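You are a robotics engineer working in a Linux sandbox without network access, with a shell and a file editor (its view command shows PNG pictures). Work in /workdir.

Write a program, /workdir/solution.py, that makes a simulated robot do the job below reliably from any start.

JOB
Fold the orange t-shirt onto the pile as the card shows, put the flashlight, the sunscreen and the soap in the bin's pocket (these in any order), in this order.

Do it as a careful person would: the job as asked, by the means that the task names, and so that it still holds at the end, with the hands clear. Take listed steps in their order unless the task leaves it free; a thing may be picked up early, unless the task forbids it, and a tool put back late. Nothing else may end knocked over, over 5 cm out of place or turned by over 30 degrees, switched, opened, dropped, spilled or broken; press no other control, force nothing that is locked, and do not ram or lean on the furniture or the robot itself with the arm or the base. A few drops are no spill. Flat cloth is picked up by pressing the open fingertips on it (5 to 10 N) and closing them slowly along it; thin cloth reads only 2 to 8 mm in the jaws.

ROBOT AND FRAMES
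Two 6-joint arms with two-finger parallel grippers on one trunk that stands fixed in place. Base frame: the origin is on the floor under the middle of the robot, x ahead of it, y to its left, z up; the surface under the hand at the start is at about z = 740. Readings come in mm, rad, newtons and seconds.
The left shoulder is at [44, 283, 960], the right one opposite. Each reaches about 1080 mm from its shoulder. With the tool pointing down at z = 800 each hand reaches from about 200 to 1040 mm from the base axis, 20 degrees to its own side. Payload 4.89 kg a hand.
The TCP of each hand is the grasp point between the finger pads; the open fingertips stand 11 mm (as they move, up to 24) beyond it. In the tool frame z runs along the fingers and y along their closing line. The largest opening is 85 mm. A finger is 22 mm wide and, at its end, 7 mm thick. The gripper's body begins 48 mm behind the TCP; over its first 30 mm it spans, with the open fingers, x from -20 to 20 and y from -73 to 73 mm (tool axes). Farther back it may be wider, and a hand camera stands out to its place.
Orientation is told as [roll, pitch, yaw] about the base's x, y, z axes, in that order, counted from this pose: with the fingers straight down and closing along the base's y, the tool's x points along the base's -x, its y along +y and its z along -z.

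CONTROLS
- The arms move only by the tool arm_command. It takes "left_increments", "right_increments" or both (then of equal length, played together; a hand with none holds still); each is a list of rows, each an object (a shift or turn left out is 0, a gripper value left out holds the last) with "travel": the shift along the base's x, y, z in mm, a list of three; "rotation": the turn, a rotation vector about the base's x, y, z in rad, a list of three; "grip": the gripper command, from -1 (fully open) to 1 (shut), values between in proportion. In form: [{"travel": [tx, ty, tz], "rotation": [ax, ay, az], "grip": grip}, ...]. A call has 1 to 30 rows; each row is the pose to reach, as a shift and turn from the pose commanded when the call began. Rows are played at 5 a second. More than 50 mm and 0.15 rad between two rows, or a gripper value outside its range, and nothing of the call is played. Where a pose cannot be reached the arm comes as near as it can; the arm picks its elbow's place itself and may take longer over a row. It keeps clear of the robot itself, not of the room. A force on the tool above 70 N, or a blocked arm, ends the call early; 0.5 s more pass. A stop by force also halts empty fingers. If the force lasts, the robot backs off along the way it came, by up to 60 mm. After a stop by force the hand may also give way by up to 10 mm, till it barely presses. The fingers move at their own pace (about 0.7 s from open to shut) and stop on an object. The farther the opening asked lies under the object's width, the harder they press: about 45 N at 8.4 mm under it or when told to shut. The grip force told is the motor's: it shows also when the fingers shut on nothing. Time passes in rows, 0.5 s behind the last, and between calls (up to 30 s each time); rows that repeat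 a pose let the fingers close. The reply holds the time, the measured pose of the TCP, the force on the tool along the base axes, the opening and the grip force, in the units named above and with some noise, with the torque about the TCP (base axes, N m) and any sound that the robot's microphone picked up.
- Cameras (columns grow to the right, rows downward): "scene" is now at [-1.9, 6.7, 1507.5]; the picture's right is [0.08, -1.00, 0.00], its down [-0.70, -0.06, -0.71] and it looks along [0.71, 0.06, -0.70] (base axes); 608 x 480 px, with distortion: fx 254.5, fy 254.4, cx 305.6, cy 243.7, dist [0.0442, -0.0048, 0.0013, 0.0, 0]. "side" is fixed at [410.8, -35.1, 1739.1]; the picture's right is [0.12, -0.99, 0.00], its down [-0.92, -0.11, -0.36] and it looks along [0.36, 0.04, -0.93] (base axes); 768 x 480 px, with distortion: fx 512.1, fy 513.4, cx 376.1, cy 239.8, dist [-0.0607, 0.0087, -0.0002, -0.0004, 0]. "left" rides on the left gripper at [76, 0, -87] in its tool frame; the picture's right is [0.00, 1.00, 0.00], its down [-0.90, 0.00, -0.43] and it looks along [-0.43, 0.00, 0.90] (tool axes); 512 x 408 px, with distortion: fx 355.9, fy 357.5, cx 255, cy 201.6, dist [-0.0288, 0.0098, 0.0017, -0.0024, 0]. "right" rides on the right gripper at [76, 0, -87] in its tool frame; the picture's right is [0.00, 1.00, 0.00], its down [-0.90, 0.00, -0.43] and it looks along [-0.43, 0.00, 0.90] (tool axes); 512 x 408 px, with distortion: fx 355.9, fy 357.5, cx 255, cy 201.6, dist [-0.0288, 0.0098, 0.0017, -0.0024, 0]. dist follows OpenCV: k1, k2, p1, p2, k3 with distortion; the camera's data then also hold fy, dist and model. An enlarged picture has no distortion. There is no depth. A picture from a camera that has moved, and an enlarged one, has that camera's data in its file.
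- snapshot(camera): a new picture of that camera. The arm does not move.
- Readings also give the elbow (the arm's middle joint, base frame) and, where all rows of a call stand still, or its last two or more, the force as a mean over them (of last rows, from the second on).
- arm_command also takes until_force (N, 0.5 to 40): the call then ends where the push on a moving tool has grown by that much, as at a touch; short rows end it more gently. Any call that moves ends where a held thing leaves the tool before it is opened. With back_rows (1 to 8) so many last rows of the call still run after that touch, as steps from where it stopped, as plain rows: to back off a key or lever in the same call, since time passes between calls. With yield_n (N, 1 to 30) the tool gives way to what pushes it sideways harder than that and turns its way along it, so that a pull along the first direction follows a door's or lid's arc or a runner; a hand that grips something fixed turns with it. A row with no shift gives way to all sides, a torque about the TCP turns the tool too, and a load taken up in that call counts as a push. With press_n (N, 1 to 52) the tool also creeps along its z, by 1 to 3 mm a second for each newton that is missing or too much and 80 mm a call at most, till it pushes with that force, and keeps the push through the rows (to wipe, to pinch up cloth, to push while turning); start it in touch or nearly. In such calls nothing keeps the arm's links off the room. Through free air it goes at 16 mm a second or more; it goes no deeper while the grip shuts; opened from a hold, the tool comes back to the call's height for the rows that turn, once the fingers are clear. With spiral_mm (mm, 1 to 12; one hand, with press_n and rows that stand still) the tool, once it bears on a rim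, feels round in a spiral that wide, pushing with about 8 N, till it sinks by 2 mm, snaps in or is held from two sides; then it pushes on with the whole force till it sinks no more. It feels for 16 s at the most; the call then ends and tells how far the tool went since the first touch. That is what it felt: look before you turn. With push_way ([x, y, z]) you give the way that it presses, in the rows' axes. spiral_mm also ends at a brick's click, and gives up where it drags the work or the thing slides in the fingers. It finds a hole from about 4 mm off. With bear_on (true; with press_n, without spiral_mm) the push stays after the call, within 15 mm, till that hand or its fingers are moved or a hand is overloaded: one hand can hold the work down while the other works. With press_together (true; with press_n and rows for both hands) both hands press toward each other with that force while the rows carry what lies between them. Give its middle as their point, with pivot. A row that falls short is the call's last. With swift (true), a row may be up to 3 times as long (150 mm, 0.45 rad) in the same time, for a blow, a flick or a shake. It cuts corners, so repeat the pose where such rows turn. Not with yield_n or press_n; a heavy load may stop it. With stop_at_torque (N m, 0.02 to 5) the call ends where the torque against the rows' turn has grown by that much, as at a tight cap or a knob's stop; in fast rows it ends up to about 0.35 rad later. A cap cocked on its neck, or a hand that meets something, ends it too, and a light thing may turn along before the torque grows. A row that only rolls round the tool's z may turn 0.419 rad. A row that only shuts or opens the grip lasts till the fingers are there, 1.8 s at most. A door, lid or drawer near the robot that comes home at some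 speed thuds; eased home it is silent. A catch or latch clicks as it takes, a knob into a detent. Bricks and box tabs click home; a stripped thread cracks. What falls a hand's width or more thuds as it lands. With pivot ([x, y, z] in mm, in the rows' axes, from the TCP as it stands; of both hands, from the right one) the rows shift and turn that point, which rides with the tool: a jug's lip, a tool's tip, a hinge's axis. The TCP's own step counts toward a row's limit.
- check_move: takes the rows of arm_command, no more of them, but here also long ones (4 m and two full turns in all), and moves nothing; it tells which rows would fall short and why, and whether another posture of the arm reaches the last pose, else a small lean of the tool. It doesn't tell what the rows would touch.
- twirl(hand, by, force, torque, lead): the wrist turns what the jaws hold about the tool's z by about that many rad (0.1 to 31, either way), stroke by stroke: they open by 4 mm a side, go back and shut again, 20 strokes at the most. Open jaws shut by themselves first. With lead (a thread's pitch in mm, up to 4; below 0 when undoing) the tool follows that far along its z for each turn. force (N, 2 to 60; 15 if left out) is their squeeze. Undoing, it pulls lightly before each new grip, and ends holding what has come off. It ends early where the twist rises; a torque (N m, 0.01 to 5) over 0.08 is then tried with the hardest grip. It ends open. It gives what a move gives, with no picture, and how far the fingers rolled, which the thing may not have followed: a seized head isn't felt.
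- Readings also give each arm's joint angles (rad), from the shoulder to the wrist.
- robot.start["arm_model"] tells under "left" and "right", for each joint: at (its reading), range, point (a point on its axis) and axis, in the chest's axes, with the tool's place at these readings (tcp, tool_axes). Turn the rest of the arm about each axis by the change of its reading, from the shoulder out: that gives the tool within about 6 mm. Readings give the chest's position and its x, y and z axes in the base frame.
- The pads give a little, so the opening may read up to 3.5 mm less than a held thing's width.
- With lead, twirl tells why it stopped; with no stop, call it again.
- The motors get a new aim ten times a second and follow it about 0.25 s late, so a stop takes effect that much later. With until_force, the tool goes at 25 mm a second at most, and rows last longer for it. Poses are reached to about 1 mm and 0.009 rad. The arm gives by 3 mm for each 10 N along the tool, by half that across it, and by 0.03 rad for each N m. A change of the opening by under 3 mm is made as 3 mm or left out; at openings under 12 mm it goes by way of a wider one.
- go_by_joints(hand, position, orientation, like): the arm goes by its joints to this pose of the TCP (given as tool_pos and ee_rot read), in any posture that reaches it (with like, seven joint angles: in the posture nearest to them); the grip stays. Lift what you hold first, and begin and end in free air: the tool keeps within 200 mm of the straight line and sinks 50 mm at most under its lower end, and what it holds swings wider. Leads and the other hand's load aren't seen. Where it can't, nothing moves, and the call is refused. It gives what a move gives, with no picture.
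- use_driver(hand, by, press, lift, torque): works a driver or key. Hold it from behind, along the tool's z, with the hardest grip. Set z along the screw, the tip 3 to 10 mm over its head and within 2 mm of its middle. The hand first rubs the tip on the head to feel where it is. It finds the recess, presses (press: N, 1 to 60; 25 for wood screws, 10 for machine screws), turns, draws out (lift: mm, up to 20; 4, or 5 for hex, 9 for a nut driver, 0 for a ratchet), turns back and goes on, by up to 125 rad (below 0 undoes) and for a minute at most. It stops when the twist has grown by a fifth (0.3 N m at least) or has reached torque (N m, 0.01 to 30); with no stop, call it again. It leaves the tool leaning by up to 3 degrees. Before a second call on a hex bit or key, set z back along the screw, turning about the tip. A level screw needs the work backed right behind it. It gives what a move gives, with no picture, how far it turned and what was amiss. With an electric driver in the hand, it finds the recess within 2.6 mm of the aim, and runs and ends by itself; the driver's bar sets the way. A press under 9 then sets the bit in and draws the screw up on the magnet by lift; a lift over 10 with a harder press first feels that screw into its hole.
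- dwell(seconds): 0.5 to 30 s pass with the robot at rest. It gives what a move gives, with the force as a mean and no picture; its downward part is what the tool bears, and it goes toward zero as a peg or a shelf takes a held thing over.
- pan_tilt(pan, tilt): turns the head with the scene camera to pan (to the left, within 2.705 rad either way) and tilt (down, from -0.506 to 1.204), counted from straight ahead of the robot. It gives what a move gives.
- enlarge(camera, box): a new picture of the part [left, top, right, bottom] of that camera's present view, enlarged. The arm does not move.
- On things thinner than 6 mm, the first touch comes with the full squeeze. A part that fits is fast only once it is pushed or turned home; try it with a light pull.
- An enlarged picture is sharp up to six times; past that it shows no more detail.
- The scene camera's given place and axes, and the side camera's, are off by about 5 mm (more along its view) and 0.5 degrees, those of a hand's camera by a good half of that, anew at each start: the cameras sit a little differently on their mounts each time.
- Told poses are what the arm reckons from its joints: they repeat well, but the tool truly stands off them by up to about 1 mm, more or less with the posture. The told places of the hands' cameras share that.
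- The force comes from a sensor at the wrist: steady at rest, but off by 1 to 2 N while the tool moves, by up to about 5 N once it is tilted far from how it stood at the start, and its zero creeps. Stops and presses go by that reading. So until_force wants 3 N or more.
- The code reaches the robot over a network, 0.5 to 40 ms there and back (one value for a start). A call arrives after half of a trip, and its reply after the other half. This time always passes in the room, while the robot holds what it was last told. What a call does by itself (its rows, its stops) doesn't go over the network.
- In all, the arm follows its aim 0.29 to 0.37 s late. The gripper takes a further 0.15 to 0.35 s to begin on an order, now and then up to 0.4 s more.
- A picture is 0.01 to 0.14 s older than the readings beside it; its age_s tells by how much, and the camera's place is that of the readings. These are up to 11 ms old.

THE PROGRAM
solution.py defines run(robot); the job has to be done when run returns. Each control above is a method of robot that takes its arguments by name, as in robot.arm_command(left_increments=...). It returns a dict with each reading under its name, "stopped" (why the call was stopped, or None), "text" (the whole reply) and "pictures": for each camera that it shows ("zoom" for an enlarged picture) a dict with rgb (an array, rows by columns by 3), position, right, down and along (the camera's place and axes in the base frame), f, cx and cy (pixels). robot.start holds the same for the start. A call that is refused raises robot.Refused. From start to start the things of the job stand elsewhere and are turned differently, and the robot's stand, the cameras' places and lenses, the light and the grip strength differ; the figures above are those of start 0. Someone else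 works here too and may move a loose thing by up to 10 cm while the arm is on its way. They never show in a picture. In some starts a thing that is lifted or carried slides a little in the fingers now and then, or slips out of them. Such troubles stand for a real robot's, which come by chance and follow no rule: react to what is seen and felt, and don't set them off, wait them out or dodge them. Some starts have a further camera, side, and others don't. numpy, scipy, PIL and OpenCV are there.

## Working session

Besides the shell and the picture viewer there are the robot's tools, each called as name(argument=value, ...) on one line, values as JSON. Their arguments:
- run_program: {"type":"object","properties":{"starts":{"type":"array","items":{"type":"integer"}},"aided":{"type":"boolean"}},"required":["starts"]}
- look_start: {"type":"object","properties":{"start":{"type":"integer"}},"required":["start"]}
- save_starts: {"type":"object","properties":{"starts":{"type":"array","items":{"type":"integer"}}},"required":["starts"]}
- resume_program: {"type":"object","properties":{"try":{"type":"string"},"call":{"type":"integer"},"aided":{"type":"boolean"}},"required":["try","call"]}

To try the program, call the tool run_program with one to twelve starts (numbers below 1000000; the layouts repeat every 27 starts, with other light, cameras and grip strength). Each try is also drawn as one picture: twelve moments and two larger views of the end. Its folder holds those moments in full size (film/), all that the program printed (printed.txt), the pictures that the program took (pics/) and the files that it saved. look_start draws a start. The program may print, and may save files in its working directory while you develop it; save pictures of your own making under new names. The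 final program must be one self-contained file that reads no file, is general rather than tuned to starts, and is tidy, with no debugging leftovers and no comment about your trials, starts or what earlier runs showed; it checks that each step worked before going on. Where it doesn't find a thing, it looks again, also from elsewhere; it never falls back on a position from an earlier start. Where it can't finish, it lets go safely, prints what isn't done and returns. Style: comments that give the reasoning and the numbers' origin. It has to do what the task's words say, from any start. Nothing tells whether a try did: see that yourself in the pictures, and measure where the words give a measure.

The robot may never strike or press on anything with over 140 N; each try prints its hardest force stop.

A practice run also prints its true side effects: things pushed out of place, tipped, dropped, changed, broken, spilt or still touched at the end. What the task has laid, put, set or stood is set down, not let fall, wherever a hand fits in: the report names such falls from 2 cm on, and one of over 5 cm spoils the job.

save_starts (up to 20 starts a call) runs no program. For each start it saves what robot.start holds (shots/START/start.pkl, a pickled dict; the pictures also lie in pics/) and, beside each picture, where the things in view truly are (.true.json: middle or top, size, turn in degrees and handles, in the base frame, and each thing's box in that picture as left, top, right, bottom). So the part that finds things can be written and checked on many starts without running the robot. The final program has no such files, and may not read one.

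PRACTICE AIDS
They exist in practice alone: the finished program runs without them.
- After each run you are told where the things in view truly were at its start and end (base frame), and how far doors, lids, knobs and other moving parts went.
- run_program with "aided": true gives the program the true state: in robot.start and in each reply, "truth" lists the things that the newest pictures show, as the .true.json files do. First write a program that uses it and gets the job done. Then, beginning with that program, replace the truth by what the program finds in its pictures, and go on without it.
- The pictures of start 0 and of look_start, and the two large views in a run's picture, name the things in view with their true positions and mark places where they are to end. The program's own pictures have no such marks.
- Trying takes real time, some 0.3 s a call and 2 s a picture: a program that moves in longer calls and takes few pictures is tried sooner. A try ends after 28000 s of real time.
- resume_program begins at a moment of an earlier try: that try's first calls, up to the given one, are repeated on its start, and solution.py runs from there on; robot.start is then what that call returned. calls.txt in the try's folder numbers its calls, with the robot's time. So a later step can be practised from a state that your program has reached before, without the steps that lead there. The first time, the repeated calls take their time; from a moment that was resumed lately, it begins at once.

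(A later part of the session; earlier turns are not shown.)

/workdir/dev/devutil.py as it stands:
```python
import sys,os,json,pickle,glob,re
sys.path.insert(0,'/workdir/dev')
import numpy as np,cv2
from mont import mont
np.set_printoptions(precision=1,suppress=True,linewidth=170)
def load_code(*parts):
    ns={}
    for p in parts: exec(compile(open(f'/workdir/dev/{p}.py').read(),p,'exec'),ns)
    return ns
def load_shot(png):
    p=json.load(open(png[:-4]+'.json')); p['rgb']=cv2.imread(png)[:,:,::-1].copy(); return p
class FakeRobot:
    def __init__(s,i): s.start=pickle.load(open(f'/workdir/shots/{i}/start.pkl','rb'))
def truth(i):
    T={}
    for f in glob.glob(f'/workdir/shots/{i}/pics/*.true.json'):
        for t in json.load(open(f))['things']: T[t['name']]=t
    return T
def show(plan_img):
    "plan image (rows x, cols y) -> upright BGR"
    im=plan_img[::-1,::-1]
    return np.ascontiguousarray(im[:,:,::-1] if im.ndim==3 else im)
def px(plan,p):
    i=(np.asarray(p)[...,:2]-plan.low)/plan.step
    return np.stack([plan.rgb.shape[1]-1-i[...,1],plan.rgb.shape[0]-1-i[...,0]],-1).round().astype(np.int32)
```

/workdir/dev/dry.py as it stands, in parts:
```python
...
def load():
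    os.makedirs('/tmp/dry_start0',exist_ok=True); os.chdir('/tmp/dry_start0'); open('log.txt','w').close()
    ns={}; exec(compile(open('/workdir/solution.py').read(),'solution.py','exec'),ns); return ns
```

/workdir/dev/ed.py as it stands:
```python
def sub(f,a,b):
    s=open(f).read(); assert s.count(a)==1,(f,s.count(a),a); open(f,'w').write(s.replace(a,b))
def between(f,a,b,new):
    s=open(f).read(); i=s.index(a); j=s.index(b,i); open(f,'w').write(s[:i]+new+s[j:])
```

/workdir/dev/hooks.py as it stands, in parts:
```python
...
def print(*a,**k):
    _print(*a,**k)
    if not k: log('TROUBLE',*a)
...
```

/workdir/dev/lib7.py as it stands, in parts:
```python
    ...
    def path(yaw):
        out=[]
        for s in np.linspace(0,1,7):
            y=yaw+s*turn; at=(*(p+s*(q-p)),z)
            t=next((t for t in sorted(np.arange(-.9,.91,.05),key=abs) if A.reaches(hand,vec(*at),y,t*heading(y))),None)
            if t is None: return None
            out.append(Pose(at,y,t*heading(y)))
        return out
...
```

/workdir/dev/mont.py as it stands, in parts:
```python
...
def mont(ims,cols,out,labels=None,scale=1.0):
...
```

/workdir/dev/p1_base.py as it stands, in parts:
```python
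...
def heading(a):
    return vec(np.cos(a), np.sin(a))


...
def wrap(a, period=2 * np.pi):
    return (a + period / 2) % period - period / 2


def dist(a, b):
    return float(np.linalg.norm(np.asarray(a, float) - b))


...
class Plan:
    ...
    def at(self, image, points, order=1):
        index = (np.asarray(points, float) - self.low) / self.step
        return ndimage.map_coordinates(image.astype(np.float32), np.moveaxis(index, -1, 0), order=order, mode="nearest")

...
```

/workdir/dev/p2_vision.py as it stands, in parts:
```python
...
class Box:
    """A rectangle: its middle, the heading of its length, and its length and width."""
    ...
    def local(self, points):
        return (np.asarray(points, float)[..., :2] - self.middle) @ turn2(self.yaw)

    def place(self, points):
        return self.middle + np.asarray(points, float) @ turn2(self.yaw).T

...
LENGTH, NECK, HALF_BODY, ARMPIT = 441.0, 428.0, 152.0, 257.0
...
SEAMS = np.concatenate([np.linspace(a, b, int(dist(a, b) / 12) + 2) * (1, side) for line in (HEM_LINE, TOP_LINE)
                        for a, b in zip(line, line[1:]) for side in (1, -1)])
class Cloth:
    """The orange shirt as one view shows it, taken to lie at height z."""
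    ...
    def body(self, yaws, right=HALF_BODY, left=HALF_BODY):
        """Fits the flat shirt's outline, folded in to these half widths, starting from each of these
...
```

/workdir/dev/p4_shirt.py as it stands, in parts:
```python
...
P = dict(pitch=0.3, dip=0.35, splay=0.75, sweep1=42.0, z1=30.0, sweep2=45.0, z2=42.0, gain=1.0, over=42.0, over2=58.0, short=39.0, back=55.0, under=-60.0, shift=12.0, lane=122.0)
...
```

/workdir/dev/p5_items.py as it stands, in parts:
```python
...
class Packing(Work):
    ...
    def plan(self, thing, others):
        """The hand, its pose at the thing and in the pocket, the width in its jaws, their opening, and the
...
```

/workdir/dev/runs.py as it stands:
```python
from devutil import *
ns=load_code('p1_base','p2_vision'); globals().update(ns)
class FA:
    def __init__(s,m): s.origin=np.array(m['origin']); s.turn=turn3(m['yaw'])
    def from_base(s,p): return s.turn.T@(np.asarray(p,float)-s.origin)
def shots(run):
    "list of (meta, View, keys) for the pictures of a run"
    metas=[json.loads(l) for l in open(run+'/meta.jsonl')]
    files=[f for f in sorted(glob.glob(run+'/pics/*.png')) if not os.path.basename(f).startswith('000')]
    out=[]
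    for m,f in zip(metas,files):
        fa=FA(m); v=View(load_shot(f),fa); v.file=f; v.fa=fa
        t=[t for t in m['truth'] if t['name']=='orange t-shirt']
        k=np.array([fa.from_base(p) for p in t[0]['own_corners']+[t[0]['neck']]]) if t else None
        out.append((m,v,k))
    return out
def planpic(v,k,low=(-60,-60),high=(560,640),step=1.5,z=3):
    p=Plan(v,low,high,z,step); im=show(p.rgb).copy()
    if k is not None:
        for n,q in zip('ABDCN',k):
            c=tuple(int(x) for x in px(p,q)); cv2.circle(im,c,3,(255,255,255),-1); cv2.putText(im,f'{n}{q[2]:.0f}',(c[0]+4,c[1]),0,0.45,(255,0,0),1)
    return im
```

View /workdir/view/a.png

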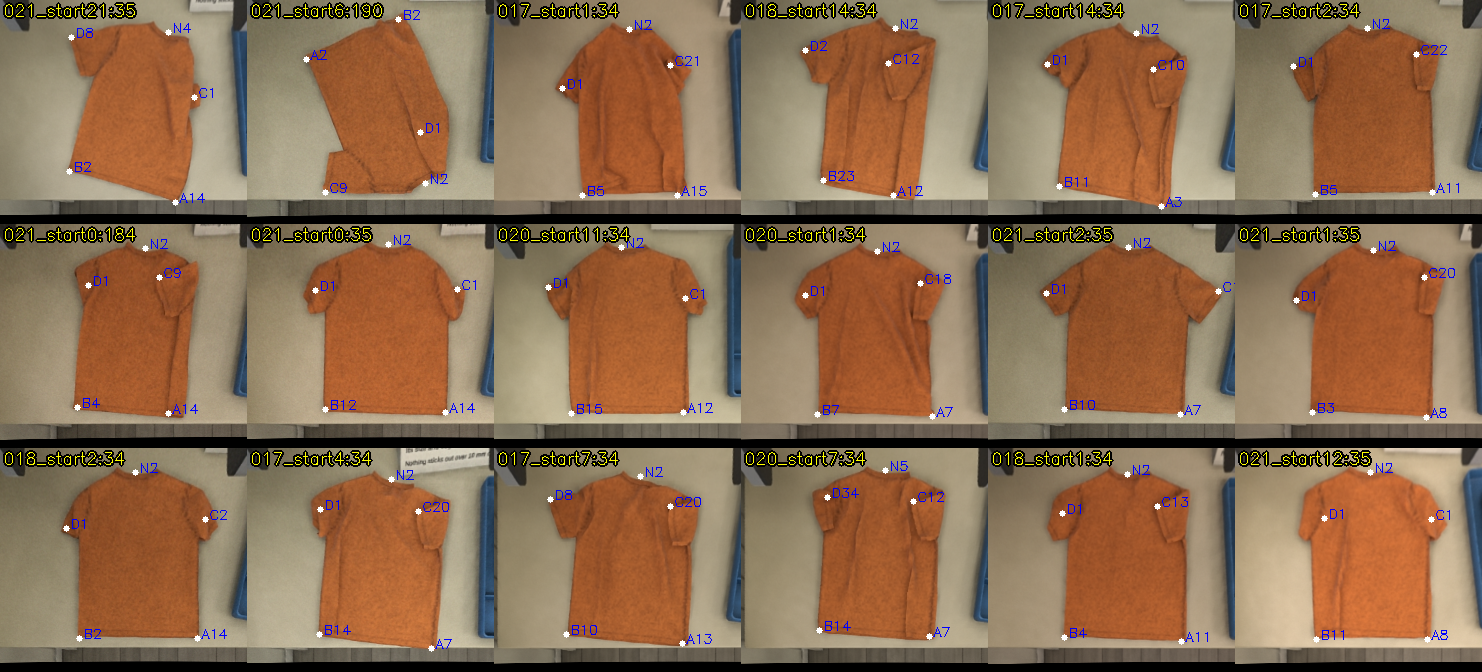

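```bash
cd /workdir/dev; python3 - <<'E'
from ed import *
between('p2_vision.py','    def body(self','\n\n# The small things','''    def body(self, yaws, right=HALF_BODY, start=0.0):
        """Fits the flat shirt's outline, beginning at each of these headings. Its right side may be
        folded in to a smaller half width, and what lies short of start out of view. Returns its frame,
        from the hem's middle towards the collar, and how far each point of SEAMS lies inside."""
        seams = np.maximum(SEAMS[SEAMS[:, 0] >= start], (0, -right))
        depth = self.plan.step * (ndimage.distance_transform_edt(self.mask) - ndimage.distance_transform_edt(~self.mask))

        def misfit(p):
            return self.plan.at(depth, Box(p[:2], p[2] / 200).place(seams))

        def slopes(p):
            return np.column_stack([(misfit(p + step) - misfit(p - step)) / 4 for step in 2 * np.eye(3)])

        fits = [optimize.least_squares(misfit, [*(self.points.mean(0) - (230 + start / 2) * heading(yaw)), 200 * yaw],
                                       slopes, loss="cauchy", f_scale=8) for yaw in yaws]
        best = min(fits, key=lambda fit: fit.cost).x
        return Box(best[:2], wrap(best[2] / 200)), misfit(best)
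''')
E
cat > tw.py <<'E'
from runs import *
np.set_printoptions(precision=0,suppress=True,linewidth=200)
for r in sorted(glob.glob('/workdir/runs/02[01]_start*')):
    for m,v,k in shots(r):
        if m['who'][1:3]==['look','lay_out'] and k is not None and k[4][0]>200 and k[4][2]<8:
            c=Cloth(v); P=c.points; far=P[:,0].max(); f,ins=c.body([-0.3,0,0.3],start=180)
            print(r.split('/')[-1],m['n'],'N',k[4][:2],'old %.0f'%(P[P[:,0]>far-45,1].mean()-k[4][1]),'m90 %.0f'%(P[P[:,0]>far-90,1].mean()-k[4][1]),'fit',f.place((NECK,0))-k[4][:2],round(f.yaw,2),round(np.mean(abs(ins)<15),2))
E
python3 tw.py
```

```text
020_start0 29 N [336. 195.] old 29 m90 31 fit [-9. -3.] -0.13 1.0
020_start1 29 N [321. 208.] old 18 m90 21 fit [ 1. -7.] -0.09 1.0
020_start11 29 N [333. 221.] old -0 m90 -1 fit [-5. -8.] -0.04 1.0
020_start11 143 N [320. 199.] old 5 m90 -5 fit [ 0. -7.] 0.0 1.0
020_start12 29 N [308. 232.] old 3 m90 1 fit [ 2. -5.] -0.03 1.0
020_start14 29 N [283. 194.] old 32 m90 30 fit [-0. -1.] -0.11 0.88
020_start17 29 N [314. 228.] old 10 m90 5 fit [-1.  0.] -0.02 1.0
020_start2 29 N [338. 229.] old 2 m90 -0 fit [-6. -6.] -0.03 1.0
020_start21 29 N [312. 215.] old 7 m90 10 fit [-22.  94.] 0.36 0.84
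020_start3 29 N [328. 221.] old 12 m90 3 fit [4. 1.] -0.03 1.0
020_start5 29 N [331. 213.] old 22 m90 10 fit [ -5. -12.] -0.08 1.0
020_start6 29 N [329. 212.] old 21 m90 13 fit [ -9. 100.] 0.38 0.88
020_start7 29 N [295. 204.] old 23 m90 21 fit [-9. -2.] -0.11 1.0
021_start0 29 N [332. 216.] old 12 m90 25 fit [-9. -1.] -0.03 1.0
021_start0 143 N [332. 187.] old 22 m90 39 fit [-22. 115.] 0.35 1.0
021_start0 178 N [326. 206.] old 21 m90 27 fit [-17.  97.] 0.32 1.0
021_start1 29 N [327. 214.] old 24 m90 20 fit [-2.  1.] -0.09 1.0
021_start11 29 N [329. 234.] old 4 m90 4 fit [-14.  95.] 0.39 0.88
021_start11 168 N [302. 177.] old 48 m90 49 fit [ 7. 99.] 0.16 0.88
021_start11 199 N [312. 230.] old 24 m90 33 fit [-17.  76.] 0.4 0.84
021_start12 29 N [308. 229.] old 10 m90 7 fit [-1. -7.] -0.05 1.0
021_start12 147 N [302. 208.] old 30 m90 25 fit [-1. -4.] -0.09 1.0
021_start14 29 N [259. 188.] old 78 m90 66 fit [-5.  4.] -0.27 0.94
021_start14 232 N [288. 195.] old 24 m90 22 fit [-5.  2.] -0.13 1.0
021_start17 29 N [314. 209.] old 33 m90 24 fit [-2. -7.] -0.11 1.0
021_start17 269 N [320. 226.] old 2 m90 -2 fit [-17.  98.] 0.4 0.88
021_start2 29 N [328. 213.] old 11 m90 14 fit [-2. -6.] -0.08 1.0
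021_start21 29 N [265. 130.] old 94 m90 94 fit [14. 95.] 0.1 0.88
021_start3 29 N [331. 221.] old 8 m90 9 fit [-5. -9.] -0.05 1.0
021_start5 29 N [337. 225.] old 4 m90 7 fit [-2. -3.] -0.05 1.0
021_start6 29 N [325. 212.] old 25 m90 23 fit [ 3. -5.] -0.08 1.0
021_start7 29 N [287. 188.] old 49 m90 44 fit [3. 3.] -0.14 0.97
```

```bash
cd /workdir/dev; cat > tw.py <<'E'
from runs import *
np.set_printoptions(precision=0,suppress=True,linewidth=200)
for r in sorted(glob.glob('/workdir/runs/02[01]_start*')+glob.glob('/workdir/runs/018_start*')):
    for m,v,k in shots(r):
        if m['who'][1:3]==['look','lay_out'] and k is not None and k[4][0]>200 and k[4][2]<8:
            c=Cloth(v); out=''
            for ys,st in (([-0.3,0,0.3],120),([-0.25,-0.05],120),([-0.25,-0.05],180),([-0.25,-0.05],60)):
                f,ins=c.body(ys,start=st); out+=' | %4.0f %4.0f %5.2f %.2f'%(*(f.place((NECK,0))-k[4][:2]),f.yaw,np.mean(abs(ins)<15))
            print('%-12s'%r.split('/')[-1],'%3d'%m['n'],out)
E
python3 tw.py
```

```text
018_start0    29  |   -9   -6 -0.06 1.00 |   -9   -6 -0.06 1.00 |   -8   -5 -0.07 1.00 |   -7   -6 -0.06 0.94
018_start1    29  |   -0   -8 -0.04 1.00 |   -0   -8 -0.04 1.00 |   -0  -10 -0.06 1.00 |    1   -7 -0.04 0.96
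018_start13   29  |   -4    2 -0.04 1.00 |   -4    2 -0.04 1.00 |   -5   -3 -0.08 1.00 |   -4    3 -0.04 0.94
018_start14   29  |   -5   -9 -0.18 0.74 |   -5   -8 -0.18 0.74 |   -7  -10 -0.28 0.78 |   -4   -9 -0.18 0.60
018_start17   29  |   -5    0 -0.08 1.00 |   -5   -1 -0.08 1.00 |   -5   -0 -0.09 1.00 |   -4   -2 -0.08 0.90
018_start2    29  |   -4   -7 -0.01 1.00 |   -3   -5 -0.01 1.00 |   -4   -7 -0.02 1.00 |   -3   -6 -0.01 0.96
018_start3    29  |    0   -9 -0.06 1.00 |    3   -0 -0.03 1.00 |    3    0 -0.05 1.00 |    4    5 -0.01 0.94
018_start4    29  |   -4   -7 -0.04 1.00 |   -4  -10 -0.04 1.00 |   -4  -10 -0.05 1.00 |   -3   -3 -0.02 0.98
018_start5    29  |   -3   -5 -0.08 1.00 |   -3   -5 -0.08 1.00 |   -4   -9 -0.11 1.00 |    0    4 -0.04 0.96
018_start7    29  |   -9   -6 -0.04 1.00 |   -9   -6 -0.04 1.00 |   -9   -6 -0.04 1.00 |   -8   -4 -0.02 0.85
018_start8    29  |   -1   -3 -0.07 1.00 |   -1   -0 -0.06 1.00 |  -28  -94 -0.43 0.84 |   -0   -0 -0.05 0.94
018_start9    29  |   -8   -1 -0.07 1.00 |   -8   -0 -0.07 1.00 |   -9   -5 -0.09 1.00 |   -7    2 -0.06 0.94
020_start0    29  |   -9   -1 -0.11 1.00 |   -8    2 -0.10 1.00 |   -9   -2 -0.12 1.00 |   -8    3 -0.09 0.96
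020_start1    29  |    1   -9 -0.10 1.00 |    1   -7 -0.10 1.00 |    1   -7 -0.10 1.00 |    3   -4 -0.07 0.90
020_start11   29  |   -5   -7 -0.03 1.00 |   -5   -7 -0.02 1.00 |   -4   -7 -0.03 1.00 |   -4   -7 -0.02 0.94
020_start11  143  |    1   -9  0.00 0.88 |    1   -4  0.02 0.88 |    0  -12 -0.03 1.00 |    2   -6  0.01 0.77
020_start12   29  |    2   -1 -0.00 1.00 |    2   -4 -0.02 1.00 |  -84  183  1.15 0.78 |    3   -4 -0.02 0.88
020_start14   29  |   -1   -1 -0.11 0.86 |   -1   -1 -0.11 0.86 |   -1   -1 -0.12 0.88 |    1   -1 -0.11 0.77
020_start17   29  |   -1   -0 -0.02 1.00 |   -1    0 -0.01 1.00 |   -1    1 -0.02 1.00 |   -1    1 -0.00 0.92
020_start2    29  |   -6   -5 -0.02 1.00 |   -6   -6 -0.02 1.00 |   -6   -7 -0.03 1.00 |   -5   -3 -0.01 0.96
020_start21   29  |   -6   -6 -0.05 1.00 |   -6   -6 -0.05 1.00 |   -6   -5 -0.05 1.00 |   -5   -5 -0.04 0.88
020_start3    29  |    3   -3 -0.04 1.00 |    4   -0 -0.03 1.00 |    4   -0 -0.03 1.00 |    5    2 -0.01 0.98
020_start5    29  |   -3   -3 -0.02 1.00 |   -6  -14 -0.06 1.00 |   -3   -6 -0.06 1.00 |   -2   -4 -0.03 0.96
020_start6    29  |    2  -10 -0.06 1.00 |    2  -10 -0.06 1.00 |    2  -10 -0.07 1.00 |    3   -9 -0.05 0.96
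020_start7    29  |   -9    3 -0.08 0.98 |   -9    3 -0.08 0.98 |   -9   -2 -0.11 1.00 |   -8    3 -0.08 0.81
021_start0    29  |   -8    2 -0.03 0.98 |   -8    1 -0.03 0.98 |   -9   -2 -0.04 1.00 |   -7    3 -0.02 0.88
021_start0   143  |  -20  111  0.28 0.86 |  -20  108  0.27 0.83 |  -21  113  0.34 1.00 |  -17  105  0.24 0.77
021_start0   178  |  -17   97  0.27 0.90 |   -7   -3 -0.10 0.88 |   -8   -4 -0.12 1.00 |   -6    8 -0.04 0.73
021_start1    29  |   -0   11 -0.03 0.93 |   -1    9 -0.03 0.93 |   -2    2 -0.08 1.00 |    1   16  0.00 0.85
021_start11   29  |    3    0  0.01 0.95 |    3    0  0.01 0.95 |    2   -6 -0.02 1.00 |    4    4  0.03 0.87
021_start11  168  |    3  126  0.29 0.88 |    6  117  0.26 0.86 |   11    8 -0.14 0.88 |    7  108  0.22 0.79
021_start11  199  |  -17   78  0.35 0.74 |  -20    8 -0.25 0.50 |  -34  -43 -0.65 0.84 |  -15   74  0.31 0.67
021_start12   29  |    0   -4 -0.03 0.93 |    0   -4 -0.03 0.93 |   -1   -8 -0.06 1.00 |    1    4  0.01 0.87
021_start12  147  |    5   10 -0.03 0.86 |    3    2 -0.06 0.90 |   -1   -4 -0.09 1.00 |    5   11 -0.02 0.79
021_start14   29  |    2  103  0.22 0.93 |    2   26 -0.10 0.81 |   -4    6 -0.24 0.97 |    3  110  0.25 0.81
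021_start14  232  |  -14  100  0.27 0.95 |   -3    8 -0.09 0.90 |   -4    2 -0.13 1.00 |   -3   10 -0.07 0.75
021_start17   29  |   -0    3 -0.05 0.93 |   -0    3 -0.05 0.93 |   -2   -8 -0.11 1.00 |    2    8 -0.02 0.85
021_start17  269  |    1   -1 -0.00 0.95 |    1   -1 -0.00 0.95 |    0   -2 -0.01 1.00 |    2    7  0.03 0.88
021_start2    29  |   -1   -2 -0.06 0.90 |   -1   -2 -0.05 0.90 |   -3   -8 -0.08 1.00 |   -1    1 -0.04 0.85
021_start21   29  |   14   94  0.06 0.79 |   14   94  0.06 0.79 |   14   95  0.10 0.88 |   14   93  0.06 0.71
021_start3    29  |   -4   -6 -0.04 0.95 |   -4   -4 -0.03 0.95 |   -5   -9 -0.05 1.00 |   -4   -1 -0.01 0.88
021_start5    29  |   -1   -1 -0.03 0.90 |   -1   -1 -0.03 0.90 |   -2   -3 -0.04 1.00 |   -1    1 -0.02 0.83
021_start6    29  |    6    3 -0.04 0.93 |    5    2 -0.05 0.93 |    5   -0 -0.06 1.00 |    7    6 -0.03 0.85
021_start7    29  |    5    8 -0.10 0.86 |    5    8 -0.11 0.86 |    3    3 -0.14 0.97 |    6   13 -0.08 0.81
```

```bash
cd /workdir/dev; cat > tm.py <<'E'
from runs import *
import pickle,time
np.set_printoptions(precision=0,suppress=True,linewidth=200)
if not os.path.exists('/tmp/tm.pkl'):
    D=[]
    for r in sorted(glob.glob('/workdir/runs/02[01]_start*')):
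        for m,v,k in shots(r):
            if m['who'][1]=='look' and m['who'][2] in('find_shirt','take_hem','spread') and k is not None and m['n']>60:
                try: c=Cloth(v,5)
                except Exception: continue
                if c.area>60000: D.append((r.split('/')[-1],m['n'],m['who'][2],c.area,c.points,c.outline,c.print,c.print_shows,k,planpic(v,k,step=3.2,low=(-100,-60),high=(520,580))))
    pickle.dump(D,open('/tmp/tm.pkl','wb'))
D=pickle.load(open('/tmp/tm.pkl','rb'))
HALF=[(0,152),(257,152),(243,195),(333,245),(396,128),(441,49),(428,0)]
def lie(points,prt):
    shape=np.array(HALF+[(a,-b) for a,b in HALF[-2::-1]])
    pts=points[::len(points)//400]; im=np.zeros((800,800),np.uint8); cv2.fillPoly(im,[(shape+(180,400))[:,::-1].astype(np.int32)],1)
    out=np.minimum(ndimage.distance_transform_edt(1-im),40)
    mid=pts.mean(0); offs=np.array(list(itertools.product(np.arange(150,331,10),np.arange(-80,81,10))))
    res=[]
    for yaw in np.arange(48)*np.pi/24:
        loc=(Box(mid,yaw).local(pts)+offs[:,None]+(180,400)).astype(int).clip(0,799)
        cost=out[loc[...,0],loc[...,1]].mean(1)
        if prt is not None: cost=cost+0.02*np.maximum(np.linalg.norm(Box(mid,yaw).local(prt)+offs-(300,0),axis=1)-30,0)
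        j=np.argmin(cost); res.append((cost[j],Box(Box(mid,yaw).place(-offs[j]),yaw)))
    res.sort(key=lambda x:x[0]); second=next(c for c,b in res if abs(wrap(b.yaw-res[0][1].yaw))>0.7)
    return res[0][1],res[0][0],second,shape
ims=[];lab=[]
for r,n,w,a,P,O,pr,ps,k,im in sorted(D,key=lambda d:-d[3]):
    f,c,s,shape=lie(P,pr.mean(0) if ps else None)
    e=dist(f.place((428,0)),k[4][:2]); eh=min(max(dist(f.place((0,sg*152)),k[0][:2]),dist(f.place((0,-sg*152)),k[1][:2])) for sg in(1,-1))
    lab.append('%s:%d a%d c%.1f/%.1f e%d'%(r[2]+'_'+r[9:],n,a/1000,c,s,e))
    im=im.copy(); q=f.place(shape); cv2.polylines(im,[np.column_stack([(580-q[:,1])/3.2,(520-q[:,0])/3.2]).astype(np.int32)],True,(0,255,0),1); ims.append(im)
print(len(ims)); lo=int(sys.argv[1]); mont(ims[lo:lo+64],8,'/workdir/view/a.png',lab[lo:lo+64],1.0)
E
time python3 tm.py 0
```

```text
86
real	0m21.017s
user	0m20.532s
sys	0m0.920s
```

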